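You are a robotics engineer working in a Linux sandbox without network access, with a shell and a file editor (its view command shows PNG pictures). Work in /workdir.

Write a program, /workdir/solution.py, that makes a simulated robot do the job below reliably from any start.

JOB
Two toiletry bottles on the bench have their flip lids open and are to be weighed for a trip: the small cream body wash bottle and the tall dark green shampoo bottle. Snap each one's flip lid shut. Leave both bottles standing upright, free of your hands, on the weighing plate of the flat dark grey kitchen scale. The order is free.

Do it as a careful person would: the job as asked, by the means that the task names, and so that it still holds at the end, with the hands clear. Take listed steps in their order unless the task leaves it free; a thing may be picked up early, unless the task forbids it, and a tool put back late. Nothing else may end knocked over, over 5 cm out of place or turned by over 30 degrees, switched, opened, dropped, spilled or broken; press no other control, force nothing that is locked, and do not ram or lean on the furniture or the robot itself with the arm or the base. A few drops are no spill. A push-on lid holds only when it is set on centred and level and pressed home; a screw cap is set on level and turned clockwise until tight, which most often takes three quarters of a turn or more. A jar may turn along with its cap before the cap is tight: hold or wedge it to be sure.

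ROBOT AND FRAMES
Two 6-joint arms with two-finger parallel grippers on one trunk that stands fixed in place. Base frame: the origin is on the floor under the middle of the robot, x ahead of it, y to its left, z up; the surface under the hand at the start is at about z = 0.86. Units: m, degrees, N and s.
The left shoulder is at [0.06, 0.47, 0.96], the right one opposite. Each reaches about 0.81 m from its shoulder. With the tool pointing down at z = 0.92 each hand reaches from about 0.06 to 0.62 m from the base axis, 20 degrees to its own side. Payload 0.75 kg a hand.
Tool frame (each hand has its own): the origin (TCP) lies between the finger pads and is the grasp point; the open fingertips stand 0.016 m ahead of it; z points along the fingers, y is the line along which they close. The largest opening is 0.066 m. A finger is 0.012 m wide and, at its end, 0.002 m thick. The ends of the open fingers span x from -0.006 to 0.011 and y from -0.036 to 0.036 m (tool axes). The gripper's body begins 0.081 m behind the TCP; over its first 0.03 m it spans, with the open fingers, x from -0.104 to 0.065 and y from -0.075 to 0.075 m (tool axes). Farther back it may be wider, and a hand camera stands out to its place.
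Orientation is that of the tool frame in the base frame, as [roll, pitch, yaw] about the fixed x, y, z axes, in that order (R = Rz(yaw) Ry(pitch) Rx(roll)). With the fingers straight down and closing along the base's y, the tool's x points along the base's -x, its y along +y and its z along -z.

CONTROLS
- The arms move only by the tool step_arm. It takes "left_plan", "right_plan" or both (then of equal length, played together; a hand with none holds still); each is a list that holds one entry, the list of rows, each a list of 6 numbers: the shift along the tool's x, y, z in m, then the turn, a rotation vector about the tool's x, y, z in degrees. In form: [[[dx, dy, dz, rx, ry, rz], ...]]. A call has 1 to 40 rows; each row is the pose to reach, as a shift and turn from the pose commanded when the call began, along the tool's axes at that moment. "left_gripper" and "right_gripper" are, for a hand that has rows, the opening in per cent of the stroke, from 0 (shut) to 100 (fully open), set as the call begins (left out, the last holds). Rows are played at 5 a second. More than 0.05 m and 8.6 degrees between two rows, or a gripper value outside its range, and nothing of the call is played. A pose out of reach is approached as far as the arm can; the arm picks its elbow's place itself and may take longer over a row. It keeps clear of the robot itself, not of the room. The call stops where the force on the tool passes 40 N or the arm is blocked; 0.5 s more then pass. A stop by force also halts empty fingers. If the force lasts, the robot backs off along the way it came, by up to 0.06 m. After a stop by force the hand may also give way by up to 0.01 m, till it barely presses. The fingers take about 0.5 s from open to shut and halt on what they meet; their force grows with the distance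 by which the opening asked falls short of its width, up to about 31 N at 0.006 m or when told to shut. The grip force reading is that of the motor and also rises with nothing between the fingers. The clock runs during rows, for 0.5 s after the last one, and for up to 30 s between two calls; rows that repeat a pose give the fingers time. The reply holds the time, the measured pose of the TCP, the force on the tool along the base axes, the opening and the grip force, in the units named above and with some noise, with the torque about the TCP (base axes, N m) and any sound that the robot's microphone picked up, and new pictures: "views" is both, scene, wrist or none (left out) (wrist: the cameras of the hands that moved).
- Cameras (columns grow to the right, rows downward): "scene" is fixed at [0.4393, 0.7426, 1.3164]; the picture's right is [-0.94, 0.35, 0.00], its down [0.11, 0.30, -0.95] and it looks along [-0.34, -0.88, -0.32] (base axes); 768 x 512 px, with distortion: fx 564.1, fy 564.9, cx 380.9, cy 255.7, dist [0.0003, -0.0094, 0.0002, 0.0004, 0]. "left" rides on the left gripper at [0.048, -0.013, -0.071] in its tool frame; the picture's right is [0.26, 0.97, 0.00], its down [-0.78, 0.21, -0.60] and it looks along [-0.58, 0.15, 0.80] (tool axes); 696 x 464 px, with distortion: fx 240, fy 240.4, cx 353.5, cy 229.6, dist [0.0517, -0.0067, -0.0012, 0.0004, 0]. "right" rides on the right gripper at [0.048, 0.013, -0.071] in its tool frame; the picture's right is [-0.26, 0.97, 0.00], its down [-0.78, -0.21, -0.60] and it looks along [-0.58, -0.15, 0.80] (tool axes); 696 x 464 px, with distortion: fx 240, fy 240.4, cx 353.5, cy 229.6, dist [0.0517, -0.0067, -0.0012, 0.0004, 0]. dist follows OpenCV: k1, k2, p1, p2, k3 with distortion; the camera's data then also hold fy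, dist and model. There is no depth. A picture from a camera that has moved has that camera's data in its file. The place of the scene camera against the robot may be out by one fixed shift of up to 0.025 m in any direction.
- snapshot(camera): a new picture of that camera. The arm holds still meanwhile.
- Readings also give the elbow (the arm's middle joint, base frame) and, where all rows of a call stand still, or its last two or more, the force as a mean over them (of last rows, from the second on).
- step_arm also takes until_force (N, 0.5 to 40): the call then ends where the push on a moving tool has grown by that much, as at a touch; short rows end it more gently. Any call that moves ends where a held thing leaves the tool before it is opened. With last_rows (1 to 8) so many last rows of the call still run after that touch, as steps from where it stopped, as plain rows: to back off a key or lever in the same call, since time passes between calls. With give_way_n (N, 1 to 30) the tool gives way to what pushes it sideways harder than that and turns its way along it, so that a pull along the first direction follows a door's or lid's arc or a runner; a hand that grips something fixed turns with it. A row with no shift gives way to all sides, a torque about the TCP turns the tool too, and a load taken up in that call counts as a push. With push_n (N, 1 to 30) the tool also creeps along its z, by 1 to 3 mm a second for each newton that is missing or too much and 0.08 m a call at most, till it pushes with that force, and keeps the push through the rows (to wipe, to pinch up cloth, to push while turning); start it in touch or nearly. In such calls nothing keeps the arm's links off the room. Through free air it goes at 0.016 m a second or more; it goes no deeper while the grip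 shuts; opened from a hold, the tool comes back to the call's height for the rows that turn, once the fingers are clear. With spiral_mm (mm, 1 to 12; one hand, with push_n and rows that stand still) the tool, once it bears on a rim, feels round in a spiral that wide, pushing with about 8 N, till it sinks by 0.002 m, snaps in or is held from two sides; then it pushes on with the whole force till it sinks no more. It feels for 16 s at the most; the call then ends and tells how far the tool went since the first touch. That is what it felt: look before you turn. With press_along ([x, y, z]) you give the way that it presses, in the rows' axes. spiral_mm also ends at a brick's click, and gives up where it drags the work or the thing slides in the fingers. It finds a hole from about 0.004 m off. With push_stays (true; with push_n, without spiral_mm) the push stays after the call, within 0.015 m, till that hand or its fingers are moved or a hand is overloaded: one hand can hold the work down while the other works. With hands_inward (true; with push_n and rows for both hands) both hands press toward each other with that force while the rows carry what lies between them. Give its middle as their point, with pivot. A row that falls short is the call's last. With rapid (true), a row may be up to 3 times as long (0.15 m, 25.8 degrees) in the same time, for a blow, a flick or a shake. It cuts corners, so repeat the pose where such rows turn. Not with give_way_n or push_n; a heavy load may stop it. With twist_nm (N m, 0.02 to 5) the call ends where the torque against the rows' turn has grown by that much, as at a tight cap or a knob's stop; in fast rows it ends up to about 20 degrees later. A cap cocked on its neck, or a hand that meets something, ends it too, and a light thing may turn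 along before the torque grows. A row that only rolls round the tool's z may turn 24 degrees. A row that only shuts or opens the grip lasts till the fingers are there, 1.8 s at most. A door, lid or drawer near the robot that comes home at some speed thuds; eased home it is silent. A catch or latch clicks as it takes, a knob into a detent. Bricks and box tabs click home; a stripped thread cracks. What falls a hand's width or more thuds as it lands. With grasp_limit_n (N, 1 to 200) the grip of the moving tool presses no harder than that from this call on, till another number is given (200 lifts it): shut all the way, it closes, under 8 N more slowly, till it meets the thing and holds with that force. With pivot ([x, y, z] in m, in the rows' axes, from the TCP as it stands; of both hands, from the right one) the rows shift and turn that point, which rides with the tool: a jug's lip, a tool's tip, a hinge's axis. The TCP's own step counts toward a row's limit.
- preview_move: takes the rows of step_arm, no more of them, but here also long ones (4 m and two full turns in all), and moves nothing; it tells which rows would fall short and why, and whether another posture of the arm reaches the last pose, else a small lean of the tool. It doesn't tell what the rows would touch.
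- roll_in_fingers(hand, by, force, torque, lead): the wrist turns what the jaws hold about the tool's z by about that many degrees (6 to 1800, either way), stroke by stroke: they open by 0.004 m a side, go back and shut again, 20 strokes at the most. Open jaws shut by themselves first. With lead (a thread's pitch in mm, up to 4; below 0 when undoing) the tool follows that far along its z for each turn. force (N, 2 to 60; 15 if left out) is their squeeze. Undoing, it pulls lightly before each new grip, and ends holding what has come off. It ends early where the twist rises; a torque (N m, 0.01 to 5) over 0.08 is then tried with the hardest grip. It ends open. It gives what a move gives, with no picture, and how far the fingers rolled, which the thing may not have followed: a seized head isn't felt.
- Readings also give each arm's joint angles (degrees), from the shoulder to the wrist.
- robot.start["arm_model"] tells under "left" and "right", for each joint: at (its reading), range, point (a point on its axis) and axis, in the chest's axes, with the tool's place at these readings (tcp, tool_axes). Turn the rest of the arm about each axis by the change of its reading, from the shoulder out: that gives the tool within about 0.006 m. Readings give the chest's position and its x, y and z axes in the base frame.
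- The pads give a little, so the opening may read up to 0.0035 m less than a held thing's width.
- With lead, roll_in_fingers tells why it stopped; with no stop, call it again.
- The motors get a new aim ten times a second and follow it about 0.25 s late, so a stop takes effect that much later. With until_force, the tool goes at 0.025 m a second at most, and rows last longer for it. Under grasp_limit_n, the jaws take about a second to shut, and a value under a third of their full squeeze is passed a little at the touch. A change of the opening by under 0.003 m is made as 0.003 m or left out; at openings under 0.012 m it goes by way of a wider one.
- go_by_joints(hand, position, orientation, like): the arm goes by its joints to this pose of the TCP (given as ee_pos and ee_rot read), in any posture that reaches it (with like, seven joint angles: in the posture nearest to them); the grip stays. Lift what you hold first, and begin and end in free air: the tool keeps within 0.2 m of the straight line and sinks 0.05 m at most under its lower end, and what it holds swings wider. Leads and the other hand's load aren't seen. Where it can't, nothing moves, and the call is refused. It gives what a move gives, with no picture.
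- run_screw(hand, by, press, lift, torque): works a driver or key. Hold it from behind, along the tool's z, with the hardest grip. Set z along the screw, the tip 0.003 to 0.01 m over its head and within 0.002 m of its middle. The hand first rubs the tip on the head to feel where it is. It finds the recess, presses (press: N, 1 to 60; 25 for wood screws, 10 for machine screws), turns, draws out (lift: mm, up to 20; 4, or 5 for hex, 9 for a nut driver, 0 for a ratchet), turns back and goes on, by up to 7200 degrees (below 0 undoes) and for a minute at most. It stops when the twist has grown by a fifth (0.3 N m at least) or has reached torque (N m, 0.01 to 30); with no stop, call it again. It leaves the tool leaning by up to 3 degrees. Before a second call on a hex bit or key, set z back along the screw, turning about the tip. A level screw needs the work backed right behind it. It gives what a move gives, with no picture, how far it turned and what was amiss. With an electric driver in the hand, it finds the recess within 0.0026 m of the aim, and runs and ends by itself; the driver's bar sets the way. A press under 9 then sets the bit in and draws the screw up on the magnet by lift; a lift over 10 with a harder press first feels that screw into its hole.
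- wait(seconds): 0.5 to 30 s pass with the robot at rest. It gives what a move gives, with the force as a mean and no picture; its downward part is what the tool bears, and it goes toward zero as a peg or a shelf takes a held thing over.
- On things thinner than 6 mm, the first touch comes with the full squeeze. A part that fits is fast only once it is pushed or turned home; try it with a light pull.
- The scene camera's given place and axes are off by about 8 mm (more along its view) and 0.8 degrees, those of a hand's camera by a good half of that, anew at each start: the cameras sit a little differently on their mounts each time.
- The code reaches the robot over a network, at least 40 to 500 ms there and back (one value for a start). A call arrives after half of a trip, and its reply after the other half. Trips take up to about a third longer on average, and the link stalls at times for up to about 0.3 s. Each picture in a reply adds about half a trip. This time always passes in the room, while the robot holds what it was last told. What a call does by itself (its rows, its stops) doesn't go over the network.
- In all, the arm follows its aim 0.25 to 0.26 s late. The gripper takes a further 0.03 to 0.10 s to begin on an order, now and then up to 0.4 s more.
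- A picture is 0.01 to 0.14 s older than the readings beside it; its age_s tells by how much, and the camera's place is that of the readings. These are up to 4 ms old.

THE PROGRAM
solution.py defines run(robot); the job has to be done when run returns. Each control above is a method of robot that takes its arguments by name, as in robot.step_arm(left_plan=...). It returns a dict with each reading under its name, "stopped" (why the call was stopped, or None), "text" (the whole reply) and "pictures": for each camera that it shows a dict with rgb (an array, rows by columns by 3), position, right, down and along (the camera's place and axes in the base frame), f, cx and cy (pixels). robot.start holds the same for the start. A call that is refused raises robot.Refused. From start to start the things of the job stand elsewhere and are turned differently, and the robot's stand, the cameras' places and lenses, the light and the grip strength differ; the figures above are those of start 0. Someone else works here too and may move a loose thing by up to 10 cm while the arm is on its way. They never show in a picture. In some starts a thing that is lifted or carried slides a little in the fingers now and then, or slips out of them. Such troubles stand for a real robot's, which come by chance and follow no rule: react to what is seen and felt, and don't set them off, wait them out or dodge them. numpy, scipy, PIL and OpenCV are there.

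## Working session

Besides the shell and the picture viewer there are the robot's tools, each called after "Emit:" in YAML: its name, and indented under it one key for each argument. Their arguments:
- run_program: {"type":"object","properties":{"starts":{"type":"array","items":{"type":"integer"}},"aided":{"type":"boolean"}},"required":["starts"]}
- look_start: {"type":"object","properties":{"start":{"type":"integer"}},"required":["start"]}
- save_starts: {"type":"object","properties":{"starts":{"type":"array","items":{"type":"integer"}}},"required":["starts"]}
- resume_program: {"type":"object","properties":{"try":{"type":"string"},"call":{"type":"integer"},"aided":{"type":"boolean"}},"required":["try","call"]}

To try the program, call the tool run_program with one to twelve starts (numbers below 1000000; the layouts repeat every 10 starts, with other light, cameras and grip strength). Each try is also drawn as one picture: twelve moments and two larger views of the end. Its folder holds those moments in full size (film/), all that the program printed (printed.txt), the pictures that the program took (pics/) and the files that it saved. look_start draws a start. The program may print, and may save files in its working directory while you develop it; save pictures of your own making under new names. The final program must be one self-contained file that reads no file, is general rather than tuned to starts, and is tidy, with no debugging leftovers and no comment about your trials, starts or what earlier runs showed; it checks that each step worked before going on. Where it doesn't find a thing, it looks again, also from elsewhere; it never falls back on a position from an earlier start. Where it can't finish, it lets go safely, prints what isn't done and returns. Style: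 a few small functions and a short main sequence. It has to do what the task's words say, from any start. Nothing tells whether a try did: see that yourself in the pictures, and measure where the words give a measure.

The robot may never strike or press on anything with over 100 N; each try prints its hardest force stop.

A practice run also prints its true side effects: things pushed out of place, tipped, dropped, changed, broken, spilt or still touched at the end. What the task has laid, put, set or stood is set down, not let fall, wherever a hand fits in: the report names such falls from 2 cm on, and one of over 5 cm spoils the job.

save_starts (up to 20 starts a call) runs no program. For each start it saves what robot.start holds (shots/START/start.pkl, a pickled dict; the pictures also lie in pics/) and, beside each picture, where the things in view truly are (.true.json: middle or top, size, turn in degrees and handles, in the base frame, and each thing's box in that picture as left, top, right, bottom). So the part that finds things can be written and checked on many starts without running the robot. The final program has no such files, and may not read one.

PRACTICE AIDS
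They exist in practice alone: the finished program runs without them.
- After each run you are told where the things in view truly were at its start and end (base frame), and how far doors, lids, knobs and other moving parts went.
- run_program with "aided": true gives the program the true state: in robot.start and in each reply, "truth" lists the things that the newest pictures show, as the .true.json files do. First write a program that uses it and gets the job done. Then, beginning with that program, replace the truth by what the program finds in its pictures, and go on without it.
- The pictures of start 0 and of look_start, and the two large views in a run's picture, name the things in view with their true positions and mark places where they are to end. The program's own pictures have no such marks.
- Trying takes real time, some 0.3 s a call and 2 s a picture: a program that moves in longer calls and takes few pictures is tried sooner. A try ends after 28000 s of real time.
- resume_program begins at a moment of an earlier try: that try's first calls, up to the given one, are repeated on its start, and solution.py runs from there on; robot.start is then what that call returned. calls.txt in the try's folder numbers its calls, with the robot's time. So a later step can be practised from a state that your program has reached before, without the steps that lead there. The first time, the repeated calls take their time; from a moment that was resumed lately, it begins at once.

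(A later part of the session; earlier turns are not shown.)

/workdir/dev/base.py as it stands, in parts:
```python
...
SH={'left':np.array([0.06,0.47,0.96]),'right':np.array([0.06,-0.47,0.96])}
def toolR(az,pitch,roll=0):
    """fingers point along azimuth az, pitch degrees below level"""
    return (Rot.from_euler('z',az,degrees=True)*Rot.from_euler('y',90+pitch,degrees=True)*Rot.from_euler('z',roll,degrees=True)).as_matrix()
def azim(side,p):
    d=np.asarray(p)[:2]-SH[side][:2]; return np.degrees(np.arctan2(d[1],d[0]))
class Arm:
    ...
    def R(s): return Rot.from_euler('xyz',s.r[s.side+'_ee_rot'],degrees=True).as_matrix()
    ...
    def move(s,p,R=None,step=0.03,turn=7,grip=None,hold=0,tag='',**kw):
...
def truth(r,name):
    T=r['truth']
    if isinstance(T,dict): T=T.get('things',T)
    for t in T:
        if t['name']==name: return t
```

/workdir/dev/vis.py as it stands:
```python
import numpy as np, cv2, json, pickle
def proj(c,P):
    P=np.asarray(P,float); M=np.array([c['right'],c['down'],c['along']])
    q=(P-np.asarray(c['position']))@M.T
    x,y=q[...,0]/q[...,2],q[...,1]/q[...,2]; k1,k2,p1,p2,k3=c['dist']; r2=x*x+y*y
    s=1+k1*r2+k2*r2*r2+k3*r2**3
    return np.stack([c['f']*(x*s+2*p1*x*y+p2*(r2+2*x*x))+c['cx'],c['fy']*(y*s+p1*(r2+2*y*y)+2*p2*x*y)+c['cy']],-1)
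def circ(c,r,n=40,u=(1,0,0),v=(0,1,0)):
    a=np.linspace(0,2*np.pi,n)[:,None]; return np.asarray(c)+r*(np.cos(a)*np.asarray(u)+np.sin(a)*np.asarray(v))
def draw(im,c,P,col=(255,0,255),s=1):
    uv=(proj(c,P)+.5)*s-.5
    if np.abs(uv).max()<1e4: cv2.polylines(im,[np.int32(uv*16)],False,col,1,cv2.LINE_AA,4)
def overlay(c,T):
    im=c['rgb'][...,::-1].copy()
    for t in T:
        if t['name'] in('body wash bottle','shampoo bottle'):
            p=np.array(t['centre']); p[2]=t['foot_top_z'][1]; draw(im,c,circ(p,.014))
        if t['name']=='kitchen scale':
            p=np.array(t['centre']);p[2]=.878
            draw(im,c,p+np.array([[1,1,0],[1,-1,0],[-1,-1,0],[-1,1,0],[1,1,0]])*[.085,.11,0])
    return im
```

View /workdir/dev/w.png

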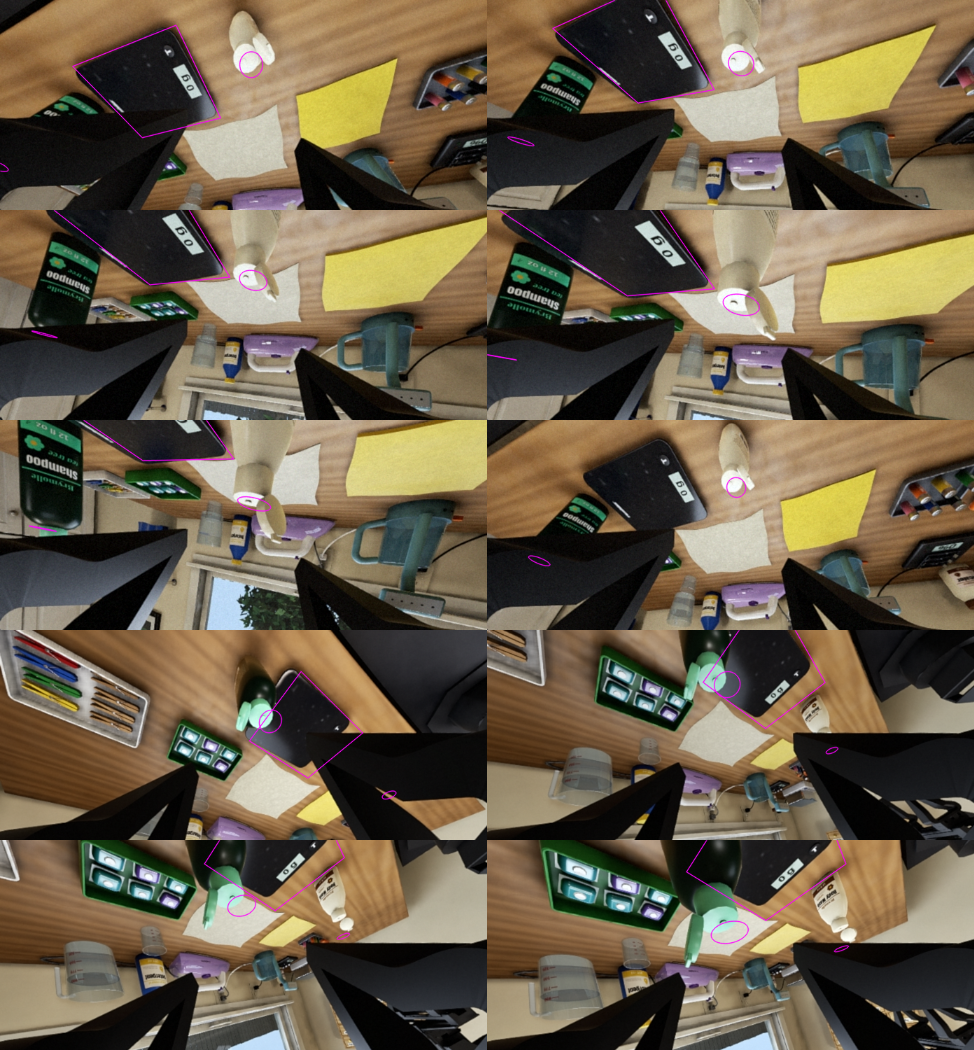

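```bash
cd /workdir; cat > dev/e2.py <<'E'
def st(r,name):
    try:
        b=truth(r,name); l=truth(r,name+' flip lid')
        print('      ',b['centre'],'tilt',b['tilt'],'yaw',b['yaw'],'lid',l['now'],[k+':'+str(v) for k,v in r.items() if 'sound' in k or 'hear' in k], [x for x in r['text'].split('\n') if 'click' in x or 'sound' in x])
    except Exception as e: print('     notruth',e)
def run(robot):
    log=[]
    L,Rr=Arm(robot,'left',log),Arm(robot,'right',log)
    for arm,name,off in ((L,'body wash bottle',[0,0,0]),(Rr,'shampoo bottle',[0,0,0])):
        t=truth(robot.start,name); cap=np.array(t['centre']); cap[2]=t['foot_top_z'][1]; cap+=off
        l=truth(robot.start,name+' flip lid'); b=np.array(l['centre'])-cap; b[2]=0; b/=np.linalg.norm(b)
        az=azim(arm.side,cap); R=toolR(az,55); up=np.array([0,0,1.])
        def tip(p,**k):
            r=arm.move(p-R[:,2]*0.016,R,**k); st(r,name); return r
        tip(cap+b*0.055+up*0.08,grip=0); tip(cap+b*0.055+up*0.02); tip(cap+b*0.055+up*0.02,views='both')
        for s in (0.035,0.025,0.015,0.005,-0.005):
            tip(cap+b*s+up*0.02,step=0.005,views='wrist',tag='sweep')
        for k in range(7):
            p=arm.p+R[:,2]*0.016; q=cap-b*0.005; q[2]=p[2]-0.005
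            r=tip(q,step=0.003,views='wrist',tag='press',hold=2)
            if truth(r,name+' flip lid')['now']<1 and k>3: break
        print(r['text'])
        tip(cap+up*0.06,views='both',grip=100)
    pickle.dump(log,open('log.pkl','wb'))
E
cat dev/base.py dev/e2.py > solution.py
```

```text
(no output)
```

Emit:
run_program:
  starts: [0]
  aided: true

```text
start 0: the program ran to its end; ended at 45 s after 32 calls; force stops 0; side effects: shampoo tipped; picture: runs/003_start0/film.png
truly, at the start (base frame, m): body wash bottle flip lid middle [0.314, 0.333, 1.002], turned to 110.0 degrees (shut 0.0, open 150.0); body wash bottle middle [0.32, 0.31, 0.923], turned 15.0 degrees; kitchen scale pan top [0.35, 0.072, 0.878], turned 180.0 degrees; shampoo bottle flip lid middle [0.334, -0.097, 1.072], turned to 110.0 degrees (shut 0.0, open 150.0); shampoo bottle middle [0.327, -0.074, 0.958], turned -162.0 degrees; kitchen scale tare button middle [0.295, 0.176, 0.879], slid to -0.0 (shut 0.0, open 0.002); clothespin jaw middle [0.475, -0.368, 0.869], turned to -0.0 degrees (shut 0.0, open 14.0); clothespin middle [0.483, -0.371, 0.869], turned -89.0 degrees; kitchen scale middle [0.35, 0.09, 0.869], turned 180.0 degrees; clothespin jaw middle [0.503, -0.372, 0.869], turned to -0.0 degrees (shut 0.0, open 14.0); clothespin middle [0.511, -0.375, 0.869], turned -88.0 degrees; clothespin jaw middle [0.531, -0.367, 0.869], turned to -0.0 degrees (shut 0.0, open 14.0); clothespin jaw middle [0.475, -0.277, 0.869], turned to -0.0 degrees (shut 0.0, open 14.0); clothespin middle [0.539, -0.37, 0.869], turned -87.0 degrees; clothespin middle [0.483, -0.28, 0.869], turned -86.0 degrees; peg tray middle [0.53, -0.325, 0.872], turned -90.0 degrees
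truly, at the end (base frame, m): body wash bottle flip lid middle [0.311, 0.336, 1.003], turned to 104.4 degrees (shut 0.0, open 150.0); body wash bottle middle [0.317, 0.314, 0.923], turned 14.0 degrees; kitchen scale pan top [0.35, 0.072, 0.878], turned 180.0 degrees; shampoo bottle flip lid middle [0.274, 0.149, 0.934], turned to 147.0 degrees (shut 0.0, open 150.0); shampoo bottle middle [0.293, 0.045, 0.903], turned -171.0 degrees; kitchen scale tare button middle [0.295, 0.176, 0.879], slid to -0.0 (shut 0.0, open 0.002); kitchen scale middle [0.35, 0.09, 0.869], turned 180.0 degrees; laundry pod middle [0.498, -0.075, 0.873], turned -84.0 degrees; laundry pod middle [0.498, -0.128, 0.873], turned -93.0 degrees; laundry pod middle [0.498, -0.022, 0.873], turned -92.0 degrees; pod tub middle [0.53, -0.075, 0.875], turned -90.0 degrees; yellow washcloth middle [0.543, 0.463, 0.863], its own corners [[0.448, 0.55, 0.863], [0.455, 0.373, 0.863], [0.632, 0.379, 0.864], [0.626, 0.555, 0.863]], 100% lying open; laundry pod middle [0.544, -0.076, 0.873], turned -86.0 degrees; laundry pod middle [0.544, -0.127, 0.873], turned -95.0 degrees; laundry pod middle [0.544, -0.022, 0.873], turned -97.0 degrees; tea towel middle [0.578, 0.191, 0.861], its own corners [[0.461, 0.33, 0.861], [0.453, 0.075, 0.861], [0.678, 0.061, 0.861], [0.686, 0.315, 0.867]], 100% lying open
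truly, parts that move: body wash bottle flip lid turns from 0 (shut) to 150 (open) degrees: 110 at the start, 104.4 to 110 on the way, 104.4 at the end; shampoo bottle flip lid turns from 0 (shut) to 150 (open) degrees: 110 at the start, 109.4 to 147 on the way, 147 at the end; kitchen scale tare button slides from 0 (shut) to 2 (open) mm: -0 at the start, -0 to -0 on the way, -0 at the end; clothespin jaw turns from 0 (shut) to 14 (open) degrees: -0 at the start, -0 to -0 on the way, -0 at the end; clothespin jaw turns from 0 (shut) to 14 (open) degrees: -0 at the start, -0 to -0 on the way, -0 at the end; clothespin jaw turns from 0 (shut) to 14 (open) degrees: -0 at the start, -0 to -0 on the way, -0 at the end; clothespin jaw turns from 0 (shut) to 14 (open) degrees: -0 at the start, -0 to -0 on the way, -0 at the end; clothespin jaw turns from 0 (shut) to 14 (open) degrees: -0 at the start, -0 to -0 on the way, -0 at the end
 0.1] F [-2.4 -1.5  4.8] w 0.0 j [56.9, -0.4, 0.0, 91.9, -0.6, 53.2, 0.9] None
       [0.322, -0.051, 0.961] tilt 13 yaw -162.0 lid 133.8 [] []
press right t 36.5 p [ 0.321  -0.0749  1.0853] err [0.6 1.9 0.8] [0.4 0.4 0.1] F [-2.3 -2.6  1.9] w 0.0 j [56.5, -0.1, 0.0, 92.3, 0.2, 52.8, 0.4] None
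       [0.322, -0.049, 0.961] tilt 15 yaw -162.0 lid 146.0 [] []
press right t 38.0 p [ 0.3209 -0.0777  1.0773] err [ 0.5 -0.9 -3. ] [-0.5  0.3  0.1] F [2.9 3.8 7.1] w 0.0 j [56.4, -0.1, 0.0, 93.5, -0.2, 52.3, 0.3] None
       [0.293, 0.045, 0.903] tilt 90 yaw -171.0 lid 147.0 [] []
press right t 39.4 p [ 0.3211 -0.0769  1.0702] err [ 0.7 -0.1 -2.1] [-0.2 -0.1 -0.3] F [3.7 5.1 5.7] w 0.0 j [56.7, -0.1, 0.0, 95.1, -0.9, 50.2, 1.2] None
       [0.293, 0.045, 0.903] tilt 90 yaw -171.0 lid 147.0 [] []
press right t 40.9 p [ 0.3204 -0.0763  1.0663] err [-0.   0.5  1.1] [-0.1 -0.2 -0.1] F [3.  4.7 7.5] w 0.0 j [56.8, -0.1, 0.0, 95.9, -0.9, 49.3, 1.1] None
       [0.293, 0.045, 0.903] tilt 90 yaw -171.0 lid 147.0 [] []
press right t 42.4 p [ 0.3194 -0.0765  1.0621] err [-1.   0.3  0.8] [ 0.2  0.3 -0.1] F [2.6 4.9 6.7] w 0.0 j [56.6, -0.1, 0.0, 96.7, 0.0, 48.5, 0.8] None
       [0.293, 0.045, 0.903] tilt 90 yaw -171.0 lid 147.0 [] []
press right t 43.9 p [ 0.3206 -0.0766  1.0581] err [0.2 0.2 1. ] [ 0.3 -0.   0.5] F [1.2 4.2 7.1] w 0.0 j [56.4, -0.1, 0.0, 97.5, 0.2, 47.3, -0.1] None
       [0.293, 0.045, 0.903] tilt 90 yaw -171.0 lid 147.0 [] []
clock: 43.9
left_ee_pos: [0.3118, 0.3146, 1.0534]
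left_ee_rot: [-179.9, 34.2, 148.9]
left_ft_force: [2.4, -3.3, -1.2]
left_mean force: [3.44, -2.89, -1.0]
left_ft_torque: [-0.03, -0.13, 0.03]
left_width: 0.066
left_gripper_force: 0.0
left_joint angles: [32.0, -33.4, 0.0, 128.1, -0.6, 51.1, 1.1]
left_elbow: [-0.0381, 0.5309, 1.243]
right_ee_pos: [0.3206, -0.0766, 1.0581]
right_ee_rot: [179.8, 35.3, -123.6]
right_ft_force: [1.2, 4.2, 7.1]
right_mean force: [1.32, 3.79, 6.78]
right_ft_torque: [-0.46, 0.23, 0.0]
right_width: 0.0
right_gripper_force: 23.9
right_joint angles: [56.4, -0.1, 0.0, 97.5, 0.2, 47.3, -0.1]
right_elbow: [0.093, -0.4212, 1.2602]
right joints allow a turn about the tool's z of: [170.0, -170.0]
chest position: [0.0001, -0.0001, 0.9599]
chest axes: [[1.0, 0.0, 0.0], [0.0, 1.0, 0.0], [0.0, 0.0, 1.0]]
 right t 45.1 p [ 0.3222 -0.0801  1.1148] err [  0.3   1.5 -15.3] [-1.1  0.3 -0.2] F [-2.9 -2.3 -7.4] w 0.0659 j [56.4, 0.0, 0.0, 86.1, -0.7, 60.1, 0.5] None
       [0.293, 0.045, 0.903] tilt 90 yaw -171.0 lid 147.0 [] []
```

```bash
cd /workdir; cat > dev/cut.sh <<'E'
#!/bin/bash
grep -vE '^(left_|right_|chest|clock|right joints|left joints)' $1/printed.txt | sed -E 's/ j \[[^]]*\]//' | paste - - | sed -E 's/ +/ /g'
E
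chmod +x dev/cut.sh; dev/cut.sh runs/003_start0 | head -26; cd dev; python3 -c "
from vis import *
log=pickle.load(open('../runs/003_start0/log.pkl','rb'))
ims=[r['pictures'][s]['rgb'][30:270,200:500,::-1] for t,s,r in log if s in r.get('pictures',{})]
ims=ims[:10]+ims[14:24]
cv2.imwrite('w.png',np.vstack([np.hstack(ims[j:j+5]) for j in range(0,20,5)]))
"
```

```text
 left t 2.0 p [0.2985 0.3669 1.0803] err [ 0.2 -1.1 0.2] [ 0. 0.8 -0.2] F [ 8.3 -2.3 7.6] w 0.0 None	 [0.32, 0.31, 0.923] tilt 0 yaw 15.0 lid 110.0 [] []
 left t 3.2 p [0.2986 0.3691 1.02 ] err [ 0.3 1.1 -0.1] [-0.5 -0.3 0.3] F [ 6.3 -2.8 5.9] w 0.0 None	 [0.32, 0.31, 0.923] tilt 0 yaw 15.0 lid 110.0 [] []
 left t 4.0 p [0.2981 0.3686 1.0187] err [-0.2 0.6 -1.4] [-0. -0.3 -0.1] F [-0.6 -0.6 -2.4] w 0.0 None	 [0.32, 0.31, 0.923] tilt 0 yaw 15.0 lid 110.0 [] []
sweep left t 5.8 p [0.3008 0.3501 1.0193] err [-2.5 1.4 -0.8] [ 0.3 -0. -0.3] F [-6.7 6. -3.9] w 0.0 None	 [0.32, 0.31, 0.923] tilt 0 yaw 15.0 lid 110.0 [] []
sweep left t 7.0 p [0.3056 0.3396 1.0203] err [-0.3 0.6 0.2] [-0.1 0. 0.3] F [-7.8 6.2 -3.2] w 0.0 None	 [0.321, 0.307, 0.924] tilt 3 yaw 15.0 lid 109.4 [] []
sweep left t 8.3 p [0.3086 0.3294 1.0199] err [ 0.2 0.1 -0.2] [-0.1 0.2 0.2] F [-6.8 6.8 -2.7] w 0.0 None	 [0.323, 0.303, 0.925] tilt 7 yaw 15.0 lid 107.5 [] []
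sweep left t 9.6 p [0.3113 0.3195 1.02 ] err [ 0.4 -0.1 -0.1] [ 0.1 -0.1 0. ] F [-7.5 7. -3.8] w 0.0 None	 [0.324, 0.299, 0.926] tilt 10 yaw 15.0 lid 106.4 [] []
sweep left t 10.7 p [0.3136 0.3107 1.02 ] err [ 0.2 0.7 -0.1] [ 0.3 -0. -0. ] F [-7.1 6.8 -3.5] w 0.0 None	 [0.325, 0.295, 0.926] tilt 14 yaw 15.0 lid 106.3 [] []
press left t 12.2 p [0.3158 0.3081 1.0208] err [ 2.4 -1.9 5.8] [-0.2 -0.6 0. ] F [-0.1 2.3 6.9] w 0.0 None	 [0.326, 0.294, 0.926] tilt 15 yaw 15.0 lid 106.3 [] []
press left t 13.6 p [0.3141 0.3089 1.016 ] err [ 0.7 -1.1 0.2] [-0.3 -0.2 -0. ] F [0.4 1.8 5. ] w 0.0 None	 [0.326, 0.295, 0.926] tilt 14 yaw 15.0 lid 105.8 [] []
press left t 15.1 p [0.3123 0.3096 1.0111] err [-1.1 -0.4 0.1] [-0.1 0.1 -0.1] F [-1. -0.4 8.2] w 0.0 None	 [0.325, 0.295, 0.926] tilt 14 yaw 15.0 lid 105.6 [] []
press left t 16.6 p [0.3136 0.3097 1.006 ] err [ 0.2 -0.3 -0.1] [-0.2 0.1 -0.1] F [-1.2 -1.2 7.3] w 0.0 None	 [0.325, 0.295, 0.926] tilt 14 yaw 15.0 lid 105.4 [] []
press left t 18.1 p [0.3136 0.3107 1.0012] err [0.2 0.7 0.2] [ 0.4 0.1 -0.1] F [0.6 1.9 8.1] w 0.0 None	 [0.325, 0.295, 0.926] tilt 14 yaw 15.0 lid 105.4 [] []
press left t 19.5 p [0.3137 0.3096 0.9959] err [ 0.3 -0.4 -0.3] [-0.1 0. -0. ] F [-1.1 -1.4 7.9] w 0.0 None	 [0.325, 0.295, 0.926] tilt 14 yaw 15.0 lid 105.3 [] []
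press left t 21.0 p [0.3132 0.3103 0.9915] err [-0.2 0.3 0.6] [-0.1 0.1 -0.1] F [-1.5 -1. 6.8] w 0.0 None	 [0.325, 0.295, 0.926] tilt 14 yaw 15.0 lid 105.3 [] []
 left t 22.3 p [0.3108 0.3141 1.0478] err [ -1.4 -0.7 -12.3] [0.7 1.1 0.4] F [ 1.5 -2.4 -7.1] w 0.066 None	 [0.317, 0.314, 0.923] tilt 0 yaw 14.0 lid 104.4 [] []
 right t 25.4 p [ 0.3371 -0.1388 1.1462] err [-0.8 -4.6 -3.9] [-1. 0.3 -0.6] F [-7.6 -8.2 -8.3] w 0.0 None	 [0.327, -0.074, 0.958] tilt 0 yaw -162.0 lid 110.0 [] []
 right t 26.4 p [ 0.339 -0.1295 1.0957] err [1.1 4.7 5.6] [ 0.5 -0.5 0.7] F [2.2 2.9 7.5] w 0.0 None	 [0.327, -0.074, 0.958] tilt 0 yaw -162.0 lid 110.0 [] []
 right t 27.3 p [ 0.3378 -0.1322 1.0862] err [-0.1 2. -3.9] [-0.2 0.2 0.3] F [4.3 5.8 7. ] w 0.0 None	 [0.327, -0.074, 0.958] tilt 0 yaw -162.0 lid 110.0 [] []
sweep right t 28.8 p [ 0.3312 -0.1191 1.0895] err [-0.9 -4. -0.6] [-0.2 -0.1 -0.2] F [ -7.3 -10.9 -7.3] w 0.0 None	 [0.327, -0.074, 0.958] tilt 0 yaw -162.0 lid 109.4 [] []
sweep right t 30.1 p [ 0.3299 -0.1049 1.092 ] err [0.8 0.6 1.9] [ 0.2 -0.2 -0.3] F [ -7.3 -10.9 -7.3] w 0.0 None	 [0.326, -0.068, 0.96] tilt 4 yaw -162.0 lid 111.0 [] []
sweep right t 31.2 p [ 0.3266 -0.0966 1.0899] err [ 0.4 -0.6 -0.2] [0. 0.1 0.1] F [ -7.3 -11.4 -8.1] w 0.0 None	 [0.324, -0.061, 0.961] tilt 8 yaw -162.0 lid 126.1 [] []
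sweep right t 32.4 p [ 0.3231 -0.0864 1.0892] err [-0.2 -0. -0.9] [0. 0.1 0.1] F [ -7.2 -12.2 -7.5] w 0.0 None	 [0.322, -0.055, 0.961] tilt 11 yaw -162.0 lid 132.6 [] []
sweep right t 33.5 p [ 0.32 -0.077 1.0896] err [-0.4 -0.2 -0.5] [-0.1 -0.2 -0.4] F [ -6.9 -12.3 -8.2] w 0.0 None	 [0.32, -0.051, 0.961] tilt 14 yaw -162.0 lid 133.9 [] []
press right t 35.0 p [ 0.3197 -0.0748 1.0895] err [-0.7 2. 4.9] [ 0.3 -0.3 0.1] F [-2.4 -1.5 4.8] w 0.0 None	 [0.322, -0.051, 0.961] tilt 13 yaw -162.0 lid 133.8 [] []
press right t 36.5 p [ 0.321 -0.0749 1.0853] err [0.6 1.9 0.8] [0.4 0.4 0.1] F [-2.3 -2.6 1.9] w 0.0 None	 [0.322, -0.049, 0.961] tilt 15 yaw -162.0 lid 146.0 [] []
```

View /workdir/dev/w.png

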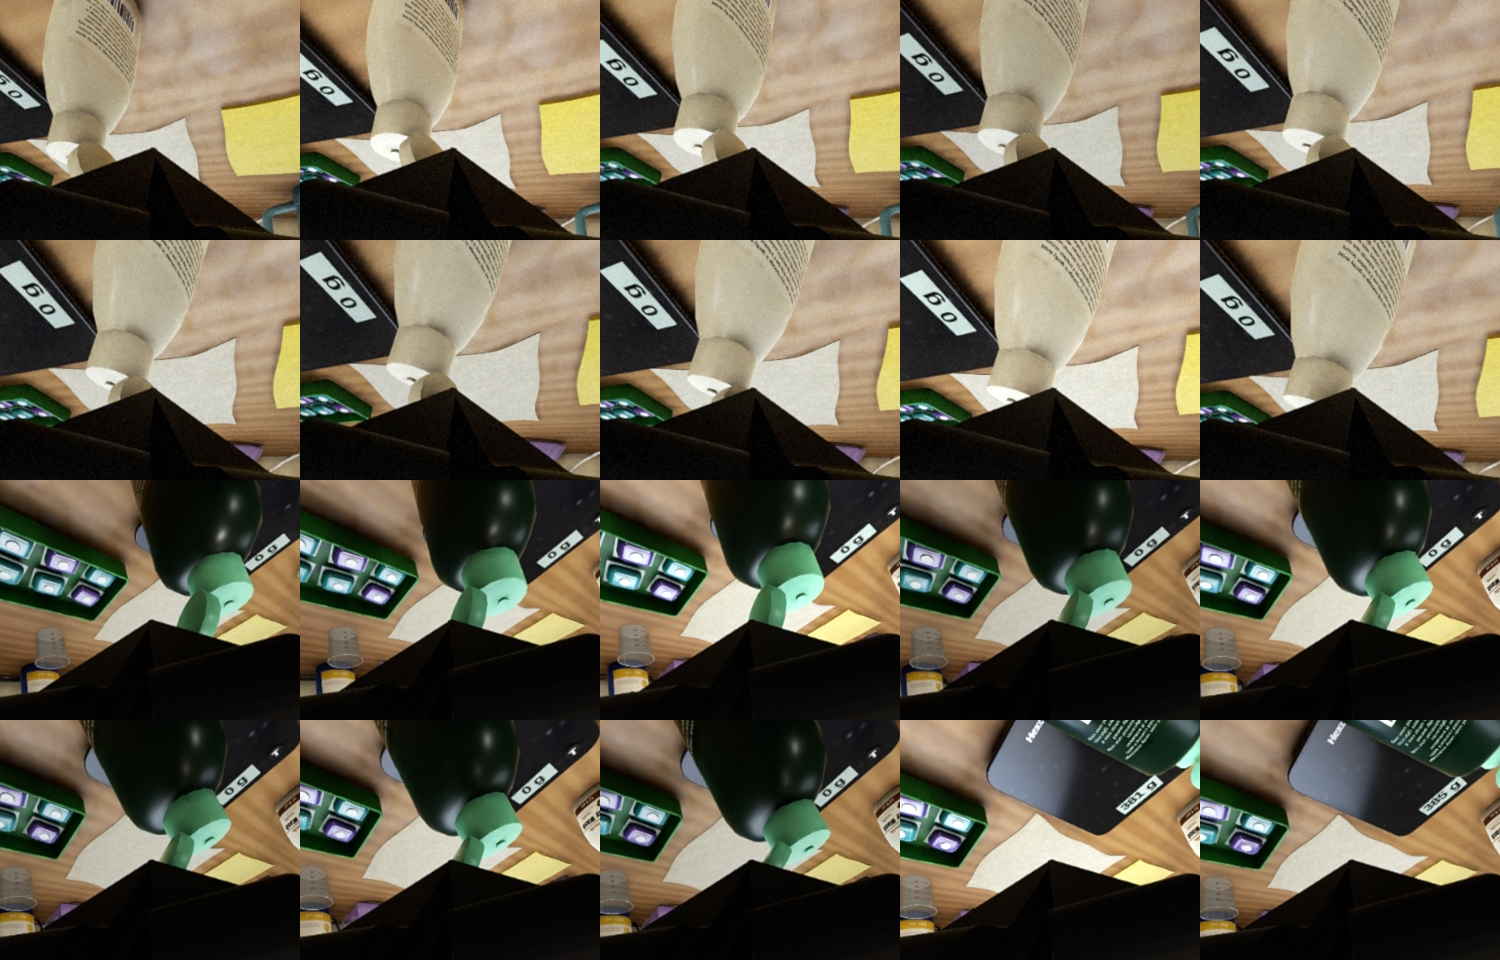

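```bash
cd /workdir; cat >> dev/base.py <<'E'
def st(r,name):
    try:
        b=truth(r,name); l=truth(r,name+' flip lid')
        print('      ',b['centre'],'tilt',b['tilt'],'yaw',b['yaw'],'lid',l['now'],[k+':'+str(v) for k,v in r.items() if 'sound' in k or 'hear' in k], [x for x in r['text'].split('\n') if 'click' in x or 'sound' in x])
    except Exception as e: print('     notruth',e)
def frame(z,y):
    z=np.asarray(z,float)/np.linalg.norm(z); y=np.asarray(y,float); y=y-z*(y@z); y/=np.linalg.norm(y)
    return np.c_[np.cross(y,z),y,z]
up=np.array([0,0,1.])
E
cat > dev/e3.py <<'E'
def run(robot):
    log=[]
    L,Rr=Arm(robot,'left',log),Arm(robot,'right',log)
    for arm,name,off in ((L,'body wash bottle',[0,0,0]),(Rr,'shampoo bottle',[0,0,0])):
        t=truth(robot.start,name); cap=np.array(t['centre']); cap[2]=t['foot_top_z'][1]; cap+=off
        l=truth(robot.start,name+' flip lid'); b=np.array(l['centre'])-cap; b[2]=0; b/=np.linalg.norm(b)
        R0=toolR(azim(arm.side,cap),90)
        R=frame(-up,b*np.sign(b@R0[:,1]))
        def tip(p,**k):
            r=arm.move(p-R[:,2]*0.016,R,**k); st(r,name); return r
        tip(cap+b*0.015+up*0.045); tip(cap+b*0.015+up*0.045,views='both'); tip(cap+b*0.015+up*0.005,step=0.01);tip(cap+b*0.01+up*0.003,step=0.01,views='both')
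        for s in np.arange(0,0.036,0.004):
            r=tip(cap+b*(0.005-s)+up*(0.003+s*0.8),step=0.004,views='wrist',tag='sweep')
            if truth(r,name)['tilt']>7: break
        tip(arm.p+R[:,2]*0.016+b*0.01+up*0.02,views='both',grip=100)
    pickle.dump(log,open('log.pkl','wb'))
E
cat dev/base.py dev/e3.py > solution.py
```

```text
(no output)
```

Emit:
run_program:
  starts: [0]
  aided: true

```text
start 0: the program ran to its end; ended at 34 s after 28 calls; force stops 0; side effects: none; picture: runs/004_start0/film.png
truly, at the start (base frame, m): body wash bottle flip lid middle [0.314, 0.333, 1.002], turned to 110.0 degrees (shut 0.0, open 150.0); body wash bottle middle [0.32, 0.31, 0.923], turned 15.0 degrees; kitchen scale pan top [0.35, 0.072, 0.878], turned 180.0 degrees; shampoo bottle flip lid middle [0.334, -0.097, 1.072], turned to 110.0 degrees (shut 0.0, open 150.0); shampoo bottle middle [0.327, -0.074, 0.958], turned -162.0 degrees; kitchen scale tare button middle [0.295, 0.176, 0.879], slid to -0.0 (shut 0.0, open 0.002); clothespin jaw middle [0.475, -0.368, 0.869], turned to -0.0 degrees (shut 0.0, open 14.0); clothespin middle [0.483, -0.371, 0.869], turned -89.0 degrees; kitchen scale middle [0.35, 0.09, 0.869], turned 180.0 degrees; clothespin jaw middle [0.503, -0.372, 0.869], turned to -0.0 degrees (shut 0.0, open 14.0); clothespin middle [0.511, -0.375, 0.869], turned -88.0 degrees; clothespin jaw middle [0.531, -0.367, 0.869], turned to -0.0 degrees (shut 0.0, open 14.0); clothespin jaw middle [0.475, -0.277, 0.869], turned to -0.0 degrees (shut 0.0, open 14.0); clothespin middle [0.539, -0.37, 0.869], turned -87.0 degrees; clothespin middle [0.483, -0.28, 0.869], turned -86.0 degrees; peg tray middle [0.53, -0.325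, 0.872], turned -90.0 degrees
truly, at the end (base frame, m): body wash bottle flip lid middle [0.318, 0.319, 1.003], turned to 55.1 degrees (shut 0.0, open 150.0); body wash bottle middle [0.32, 0.31, 0.923], turned 15.0 degrees; kitchen scale pan top [0.35, 0.072, 0.878], turned 180.0 degrees; shampoo bottle flip lid middle [0.329, -0.08, 1.071], turned to 43.3 degrees (shut 0.0, open 150.0); shampoo bottle middle [0.327, -0.074, 0.958], turned -162.0 degrees; kitchen scale tare button middle [0.295, 0.176, 0.879], slid to -0.0 (shut 0.0, open 0.002); kitchen scale middle [0.35, 0.09, 0.869], turned 180.0 degrees; laundry pod middle [0.498, -0.075, 0.873], turned -84.0 degrees; laundry pod middle [0.498, -0.022, 0.873], turned -92.0 degrees; laundry pod middle [0.498, -0.128, 0.873], turned -93.0 degrees; tea towel middle [0.578, 0.191, 0.861], its own corners [[0.461, 0.33, 0.861], [0.453, 0.075, 0.861], [0.678, 0.061, 0.861], [0.686, 0.315, 0.867]], 100% lying open; pod tub middle [0.53, -0.075, 0.875], turned -90.0 degrees; yellow washcloth middle [0.543, 0.463, 0.863], its own corners [[0.448, 0.55, 0.863], [0.455, 0.373, 0.863], [0.632, 0.379, 0.864], [0.626, 0.555, 0.863]], 100% lying open; laundry pod middle [0.544, -0.076, 0.873], turned -86.0 degrees; laundry pod middle [0.544, -0.022, 0.873], turned -97.0 degrees; laundry pod middle [0.544, -0.127, 0.873], turned -95.0 degrees
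truly, parts that move: body wash bottle flip lid turns from 0 (shut) to 150 (open) degrees: 110 at the start, 55.1 to 110 on the way, 55.1 at the end; shampoo bottle flip lid turns from 0 (shut) to 150 (open) degrees: 110 at the start, 43.3 to 110 on the way, 43.3 at the end; kitchen scale tare button slides from 0 (shut) to 2 (open) mm: -0 at the start, -0 to -0 on the way, -0 at the end; clothespin jaw turns from 0 (shut) to 14 (open) degrees: -0 at the start, -0 to -0 on the way, -0 at the end; clothespin jaw turns from 0 (shut) to 14 (open) degrees: -0 at the start, -0 to -0 on the way, -0 at the end; clothespin jaw turns from 0 (shut) to 14 (open) degrees: -0 at the start, -0 to -0 on the way, -0 at the end; clothespin jaw turns from 0 (shut) to 14 (open) degrees: -0 at the start, -0 to -0 on the way, -0 at the end; clothespin jaw turns from 0 (shut) to 14 (open) degrees: -0 at the start, -0 to -0 on the way, -0 at the end
162.0 lid 110.0 [] []
 right t 22.8 p [ 0.3306 -0.0843  1.0727] err [ 0.7 -0.7 -3.3] [-0.2  0.6 -0. ] F [10.3 13.4  3.5] w 0.066 j [54.8, 24.8, 0.0, 52.7, 0.3, 103.0, 37.9] None
       [0.327, -0.074, 0.958] tilt 0 yaw -162.0 lid 110.0 [] []
sweep right t 23.9 p [ 0.3276 -0.0811  1.0811] err [-0.9 -2.3  5.1] [ 0.6 -0.3 -0.2] F [-3.1 -5.1 -8.5] w 0.066 j [55.5, 24.5, 0.0, 51.6, 0.1, 103.3, 38.8] None
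       [0.327, -0.074, 0.958] tilt 0 yaw -162.0 lid 110.0 [] []
sweep right t 25.0 p [ 0.326  -0.0767  1.0925] err [-1.3 -1.7 13.3] [ 1.6 -1.1  0.1] F [-13.1 -20.8 -13.4] w 0.066 j [55.9, 25.0, 0.0, 48.4, 0.0, 104.7, 38.9] None
       [0.327, -0.074, 0.958] tilt 0 yaw -162.0 lid 101.3 [] []
sweep right t 26.2 p [ 0.3268 -0.0711  1.0825] err [0.7 0.  0.1] [-0.1 -0.   0.1] F [-13.3 -21.5 -14.4] w 0.066 j [56.3, 27.8, 0.0, 45.9, -0.1, 106.5, 39.1] None
       [0.327, -0.074, 0.959] tilt 0 yaw -162.0 lid 92.8 [] []
sweep right t 27.3 p [ 0.3253 -0.0667  1.0852] err [ 0.3  0.6 -0.4] [-0.1 -0.   0.2] F [-14.6 -21.9 -14.3] w 0.066 j [56.7, 28.9, 0.0, 43.5, -0.1, 107.8, 39.6] None
       [0.327, -0.074, 0.958] tilt 0 yaw -162.0 lid 60.2 [] []
sweep right t 28.4 p [ 0.3236 -0.0639  1.0889] err [-0.2 -0.4  0.1] [-0.2 -0.1  0.2] F [-14.7 -23.4 -14.8] w 0.066 j [57.0, 29.9, 0.0, 40.9, -0.1, 109.3, 39.9] None
       [0.327, -0.074, 0.958] tilt 0 yaw -162.0 lid 56.5 [] []
sweep right t 29.5 p [ 0.3228 -0.06    1.092 ] err [ 0.2 -0.4  0. ] [ 0.  -0.1 -0.4] F [-14.  -23.3 -14.6] w 0.066 j [57.3, 31.1, 0.0, 38.3, 0.0, 110.5, 40.8] None
       [0.327, -0.074, 0.958] tilt 0 yaw -162.0 lid 50.6 [] []
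sweep right t 30.6 p [ 0.3213 -0.0556  1.0949] err [-0.2  0.2 -0.3] [-0.2  0.1 -0.2] F [-14.2 -23.6 -15.1] w 0.066 j [57.8, 33.3, 0.0, 33.8, 0.0, 113.2, 41.0] None
       [0.327, -0.074, 0.958] tilt 0 yaw -162.0 lid 46.9 [] []
sweep right t 31.9 p [ 0.3201 -0.0521  1.0992] err [-0.2 -0.1  0.8] [-0.   0.1  0.2] F [ -6.7 -13.4  -5.7] w 0.066 j [58.1, 35.0, 0.0, 29.8, 0.1, 115.3, 41.0] None
       [0.327, -0.074, 0.958] tilt 0 yaw -162.0 lid 46.8 [] []
sweep right t 32.9 p [ 0.3191 -0.0476  1.1007] err [-0.   0.6 -0.9] [0.1 0.  0.1] F [-13.5 -23.2 -15.1] w 0.066 j [58.4, 37.0, 0.0, 26.0, 0.1, 117.0, 41.4] None
       [0.327, -0.074, 0.958] tilt 0 yaw -162.0 lid 43.3 [] []
 right t 33.9 p [ 0.3193 -0.0568  1.1226] err [-2.7  0.4  1.9] [ 0.6 -0.3 -0. ] F [-2.9 -5.5 -1.4] w 0.066 j [57.8, 41.0, 0.0, 13.4, 0.1, 125.0, 40.9] None
       [0.327, -0.074, 0.958] tilt 0 yaw -162.0 lid 43.3 [] []
```

```bash
cd /workdir; dev/cut.sh $(ls -d runs/* | tail -1)
```

```text
 left t 2.0 p [0.3171 0.3226 1.0458] err [ 0.9 -1.9 -2.2] [ 0.4 0.8 -0.3] F [11.9 -6.8 6. ] w 0.066 None	 [0.32, 0.31, 0.923] tilt 0 yaw 15.0 lid 110.0 [] []
 left t 2.8 p [0.3169 0.3253 1.0465] err [ 0.7 0.8 -1.5] [-0.2 0.3 0.3] F [10.7 -7.2 5.9] w 0.066 None	 [0.32, 0.31, 0.923] tilt 0 yaw 15.0 lid 110.0 [] []
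 left t 4.4 p [0.3157 0.3251 1.0131] err [-0.5 0.6 5.1] [-0.5 -0.7 0.3] F [ 5.7 -2. 4.9] w 0.066 None	 [0.32, 0.31, 0.923] tilt 0 yaw 15.0 lid 110.0 [] []
 left t 5.2 p [0.3164 0.321 1.0086] err [-1.1 1.3 2.6] [-0.3 -0.8 -0.2] F [-1.5 3.1 4.1] w 0.066 None	 [0.32, 0.31, 0.923] tilt 0 yaw 15.0 lid 110.0 [] []
sweep left t 6.3 p [0.3179 0.3158 1.0029] err [-0.8 1. -3.1] [0.5 0.1 0.1] F [-9.6 6.3 -5.3] w 0.066 None	 [0.32, 0.31, 0.923] tilt 0 yaw 15.0 lid 110.0 [] []
sweep left t 7.6 p [0.3193 0.3113 1.0076] err [-0.4 0.3 -1.6] [-0.1 0.3 0.1] F [-4.7 4.4 -3.6] w 0.066 None	 [0.32, 0.31, 0.923] tilt 0 yaw 15.0 lid 110.0 [] []
sweep left t 8.7 p [0.3214 0.3069 1.013 ] err [ 0.6 -0.2 0.6] [-0.4 -0.1 0.1] F [-8.3 7. -5.4] w 0.066 None	 [0.32, 0.31, 0.923] tilt 0 yaw 15.0 lid 107.2 [] []
sweep left t 9.8 p [0.3222 0.3029 1.0158] err [ 0.4 -0.3 0.2] [ 0.2 -0.3 -0. ] F [-8.9 7.5 -6.7] w 0.066 None	 [0.32, 0.31, 0.923] tilt 0 yaw 15.0 lid 97.8 [] []
sweep left t 10.8 p [0.323 0.2998 1.0184] err [ 0.2 0.4 -0.4] [ 0. -0.1 0.1] F [-7.8 7.1 -6.3] w 0.066 None	 [0.32, 0.31, 0.924] tilt 0 yaw 15.0 lid 89.3 [] []
sweep left t 11.9 p [0.3238 0.2951 1.0221] err [ 0. -0.4 0.1] [ 0.2 0.4 -0.2] F [-9.9 6.9 -5.6] w 0.066 None	 [0.32, 0.309, 0.924] tilt 1 yaw 15.0 lid 80.9 [] []
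sweep left t 13.0 p [0.3244 0.2919 1.0248] err [-0.4 0.3 -0.4] [-0.1 0.1 -0.3] F [-8.5 7.8 -6.4] w 0.066 None	 [0.32, 0.309, 0.924] tilt 1 yaw 15.0 lid 70.7 [] []
sweep left t 14.1 p [0.326 0.2876 1.0285] err [ 0.2 -0.1 0.1] [-0. 0.1 0.2] F [-9.3 7.3 -7.1] w 0.066 None	 [0.32, 0.31, 0.923] tilt 0 yaw 15.0 lid 59.8 [] []
sweep left t 15.2 p [0.3268 0.2834 1.032 ] err [-0. -0.5 0.4] [-0. 0.1 0.2] F [-8.8 7.2 -6.5] w 0.066 None	 [0.32, 0.31, 0.923] tilt 0 yaw 15.0 lid 55.1 [] []
 left t 16.0 p [0.3251 0.2895 1.0426] err [ 0.8 -3.6 -9.4] [0.7 0.9 0.2] F [ 1.5 -1.2 -7.8] w 0.066 None	 [0.32, 0.31, 0.923] tilt 0 yaw 15.0 lid 55.1 [] []
 right t 19.4 p [ 0.3317 -0.0901 1.1167] err [ 0.3 -1.7 -1.3] [-0.6 -0.2 -0. ] F [-14.1 -19.7 -14.6] w 0.066 None	 [0.327, -0.074, 0.958] tilt 0 yaw -162.0 lid 110.0 [] []
 right t 20.2 p [ 0.3312 -0.0876 1.1178] err [-0.2 0.8 -0.2] [-0.4 -0.2 0.1] F [-13.8 -19.8 -14.6] w 0.066 None	 [0.327, -0.074, 0.958] tilt 0 yaw -162.0 lid 110.0 [] []
 right t 21.7 p [ 0.3329 -0.0833 1.0627] err [ 1.5 5.1 -15.3] [-1.4 0.9 0.1] F [15.2 22.6 10. ] w 0.066 None	 [0.327, -0.074, 0.958] tilt 0 yaw -162.0 lid 110.0 [] []
 right t 22.8 p [ 0.3306 -0.0843 1.0727] err [ 0.7 -0.7 -3.3] [-0.2 0.6 -0. ] F [10.3 13.4 3.5] w 0.066 None	 [0.327, -0.074, 0.958] tilt 0 yaw -162.0 lid 110.0 [] []
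sweep right t 23.9 p [ 0.3276 -0.0811 1.0811] err [-0.9 -2.3 5.1] [ 0.6 -0.3 -0.2] F [-3.1 -5.1 -8.5] w 0.066 None	 [0.327, -0.074, 0.958] tilt 0 yaw -162.0 lid 110.0 [] []
sweep right t 25.0 p [ 0.326 -0.0767 1.0925] err [-1.3 -1.7 13.3] [ 1.6 -1.1 0.1] F [-13.1 -20.8 -13.4] w 0.066 None	 [0.327, -0.074, 0.958] tilt 0 yaw -162.0 lid 101.3 [] []
sweep right t 26.2 p [ 0.3268 -0.0711 1.0825] err [0.7 0. 0.1] [-0.1 -0. 0.1] F [-13.3 -21.5 -14.4] w 0.066 None	 [0.327, -0.074, 0.959] tilt 0 yaw -162.0 lid 92.8 [] []
sweep right t 27.3 p [ 0.3253 -0.0667 1.0852] err [ 0.3 0.6 -0.4] [-0.1 -0. 0.2] F [-14.6 -21.9 -14.3] w 0.066 None	 [0.327, -0.074, 0.958] tilt 0 yaw -162.0 lid 60.2 [] []
sweep right t 28.4 p [ 0.3236 -0.0639 1.0889] err [-0.2 -0.4 0.1] [-0.2 -0.1 0.2] F [-14.7 -23.4 -14.8] w 0.066 None	 [0.327, -0.074, 0.958] tilt 0 yaw -162.0 lid 56.5 [] []
sweep right t 29.5 p [ 0.3228 -0.06 1.092 ] err [ 0.2 -0.4 0. ] [ 0. -0.1 -0.4] F [-14. -23.3 -14.6] w 0.066 None	 [0.327, -0.074, 0.958] tilt 0 yaw -162.0 lid 50.6 [] []
sweep right t 30.6 p [ 0.3213 -0.0556 1.0949] err [-0.2 0.2 -0.3] [-0.2 0.1 -0.2] F [-14.2 -23.6 -15.1] w 0.066 None	 [0.327, -0.074, 0.958] tilt 0 yaw -162.0 lid 46.9 [] []
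sweep right t 31.9 p [ 0.3201 -0.0521 1.0992] err [-0.2 -0.1 0.8] [-0. 0.1 0.2] F [ -6.7 -13.4 -5.7] w 0.066 None	 [0.327, -0.074, 0.958] tilt 0 yaw -162.0 lid 46.8 [] []
sweep right t 32.9 p [ 0.3191 -0.0476 1.1007] err [-0. 0.6 -0.9] [0.1 0. 0.1] F [-13.5 -23.2 -15.1] w 0.066 None	 [0.327, -0.074, 0.958] tilt 0 yaw -162.0 lid 43.3 [] []
 right t 33.9 p [ 0.3193 -0.0568 1.1226] err [-2.7 0.4 1.9] [ 0.6 -0.3 -0. ] F [-2.9 -5.5 -1.4] w 0.066 None	 [0.327, -0.074, 0.958] tilt 0 yaw -162.0 lid 43.3 [] []
```

```bash
cd /workdir
cd dev; python3 -c "
from vis import *
out=[]
for i,name in ((2,'body wash bottle'),(8,'body wash bottle'),(3,'body wash bottle'),(14,'body wash bottle'),(2,'shampoo bottle'),(3,'shampoo bottle'),(10,'shampoo bottle')):
    c=pickle.load(open(f'../shots/{i}/start.pkl','rb'))['pictures']['scene']
    t=[t for t in json.load(open(f'../shots/{i}/pics/000_scene.true.json'))['things'] if t['name']==name][0]
    # rectify on the vertical plane through the axis facing the camera
    p=np.array(t['centre']); v=p-c['position']; v[2]=0; v/=np.linalg.norm(v); h=np.array([v[1],-v[0],0])
    b=t['box']; 
    X,Z=np.meshgrid(np.arange(-.05,.05,.00025)+1e-9,np.arange(1.11,.84,-.00025))
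    P=p*[1,1,0]+X[...,None]*h+Z[...,None]*[0,0,1]
    uv=proj(c,P); uv+=np.array([(b[0]+b[2])/2,(b[1]+b[3])/2])-proj(c,p)
    im=cv2.remap(c['rgb'][...,::-1],*np.float32(uv).transpose(2,0,1),cv2.INTER_CUBIC)
    for z in np.arange(0,.25,.02): y=int((1.11-.86-z)/.00025); cv2.line(im,(0,y),(30,y),(255,0,255)); cv2.putText(im,str(int(round(z*1000))),(0,y-2),0,.4,(255,0,255))
    print(i,name,'rel yaw',t['yaw']-np.degrees(np.arctan2(h[1],h[0])),'elev',np.degrees(np.arctan2(c['position'][2]-p[2],np.linalg.norm((p-c['position'])[:2]))))
    out.append(im[:,40:-40] if 0 else im)
cv2.imwrite('w.png',cv2.resize(np.hstack(out),None,fx=.65,fy=.65,interpolation=cv2.INTER_AREA))
"
```

```text
2 body wash bottle rel yaw 8.102290293555498 elev 25.63225286936343
8 body wash bottle rel yaw 19.55323112989612 elev 35.560862913396136
3 body wash bottle rel yaw 74.1583945075616 elev 22.694747470179177
14 body wash bottle rel yaw -8.57640275645091 elev 16.596192936880236
2 shampoo bottle rel yaw -7.078456109513127 elev 19.749610461876603
3 shampoo bottle rel yaw 93.44734944846095 elev 32.76846958963328
10 shampoo bottle rel yaw 9.507923822577254 elev 17.243834882402886
```

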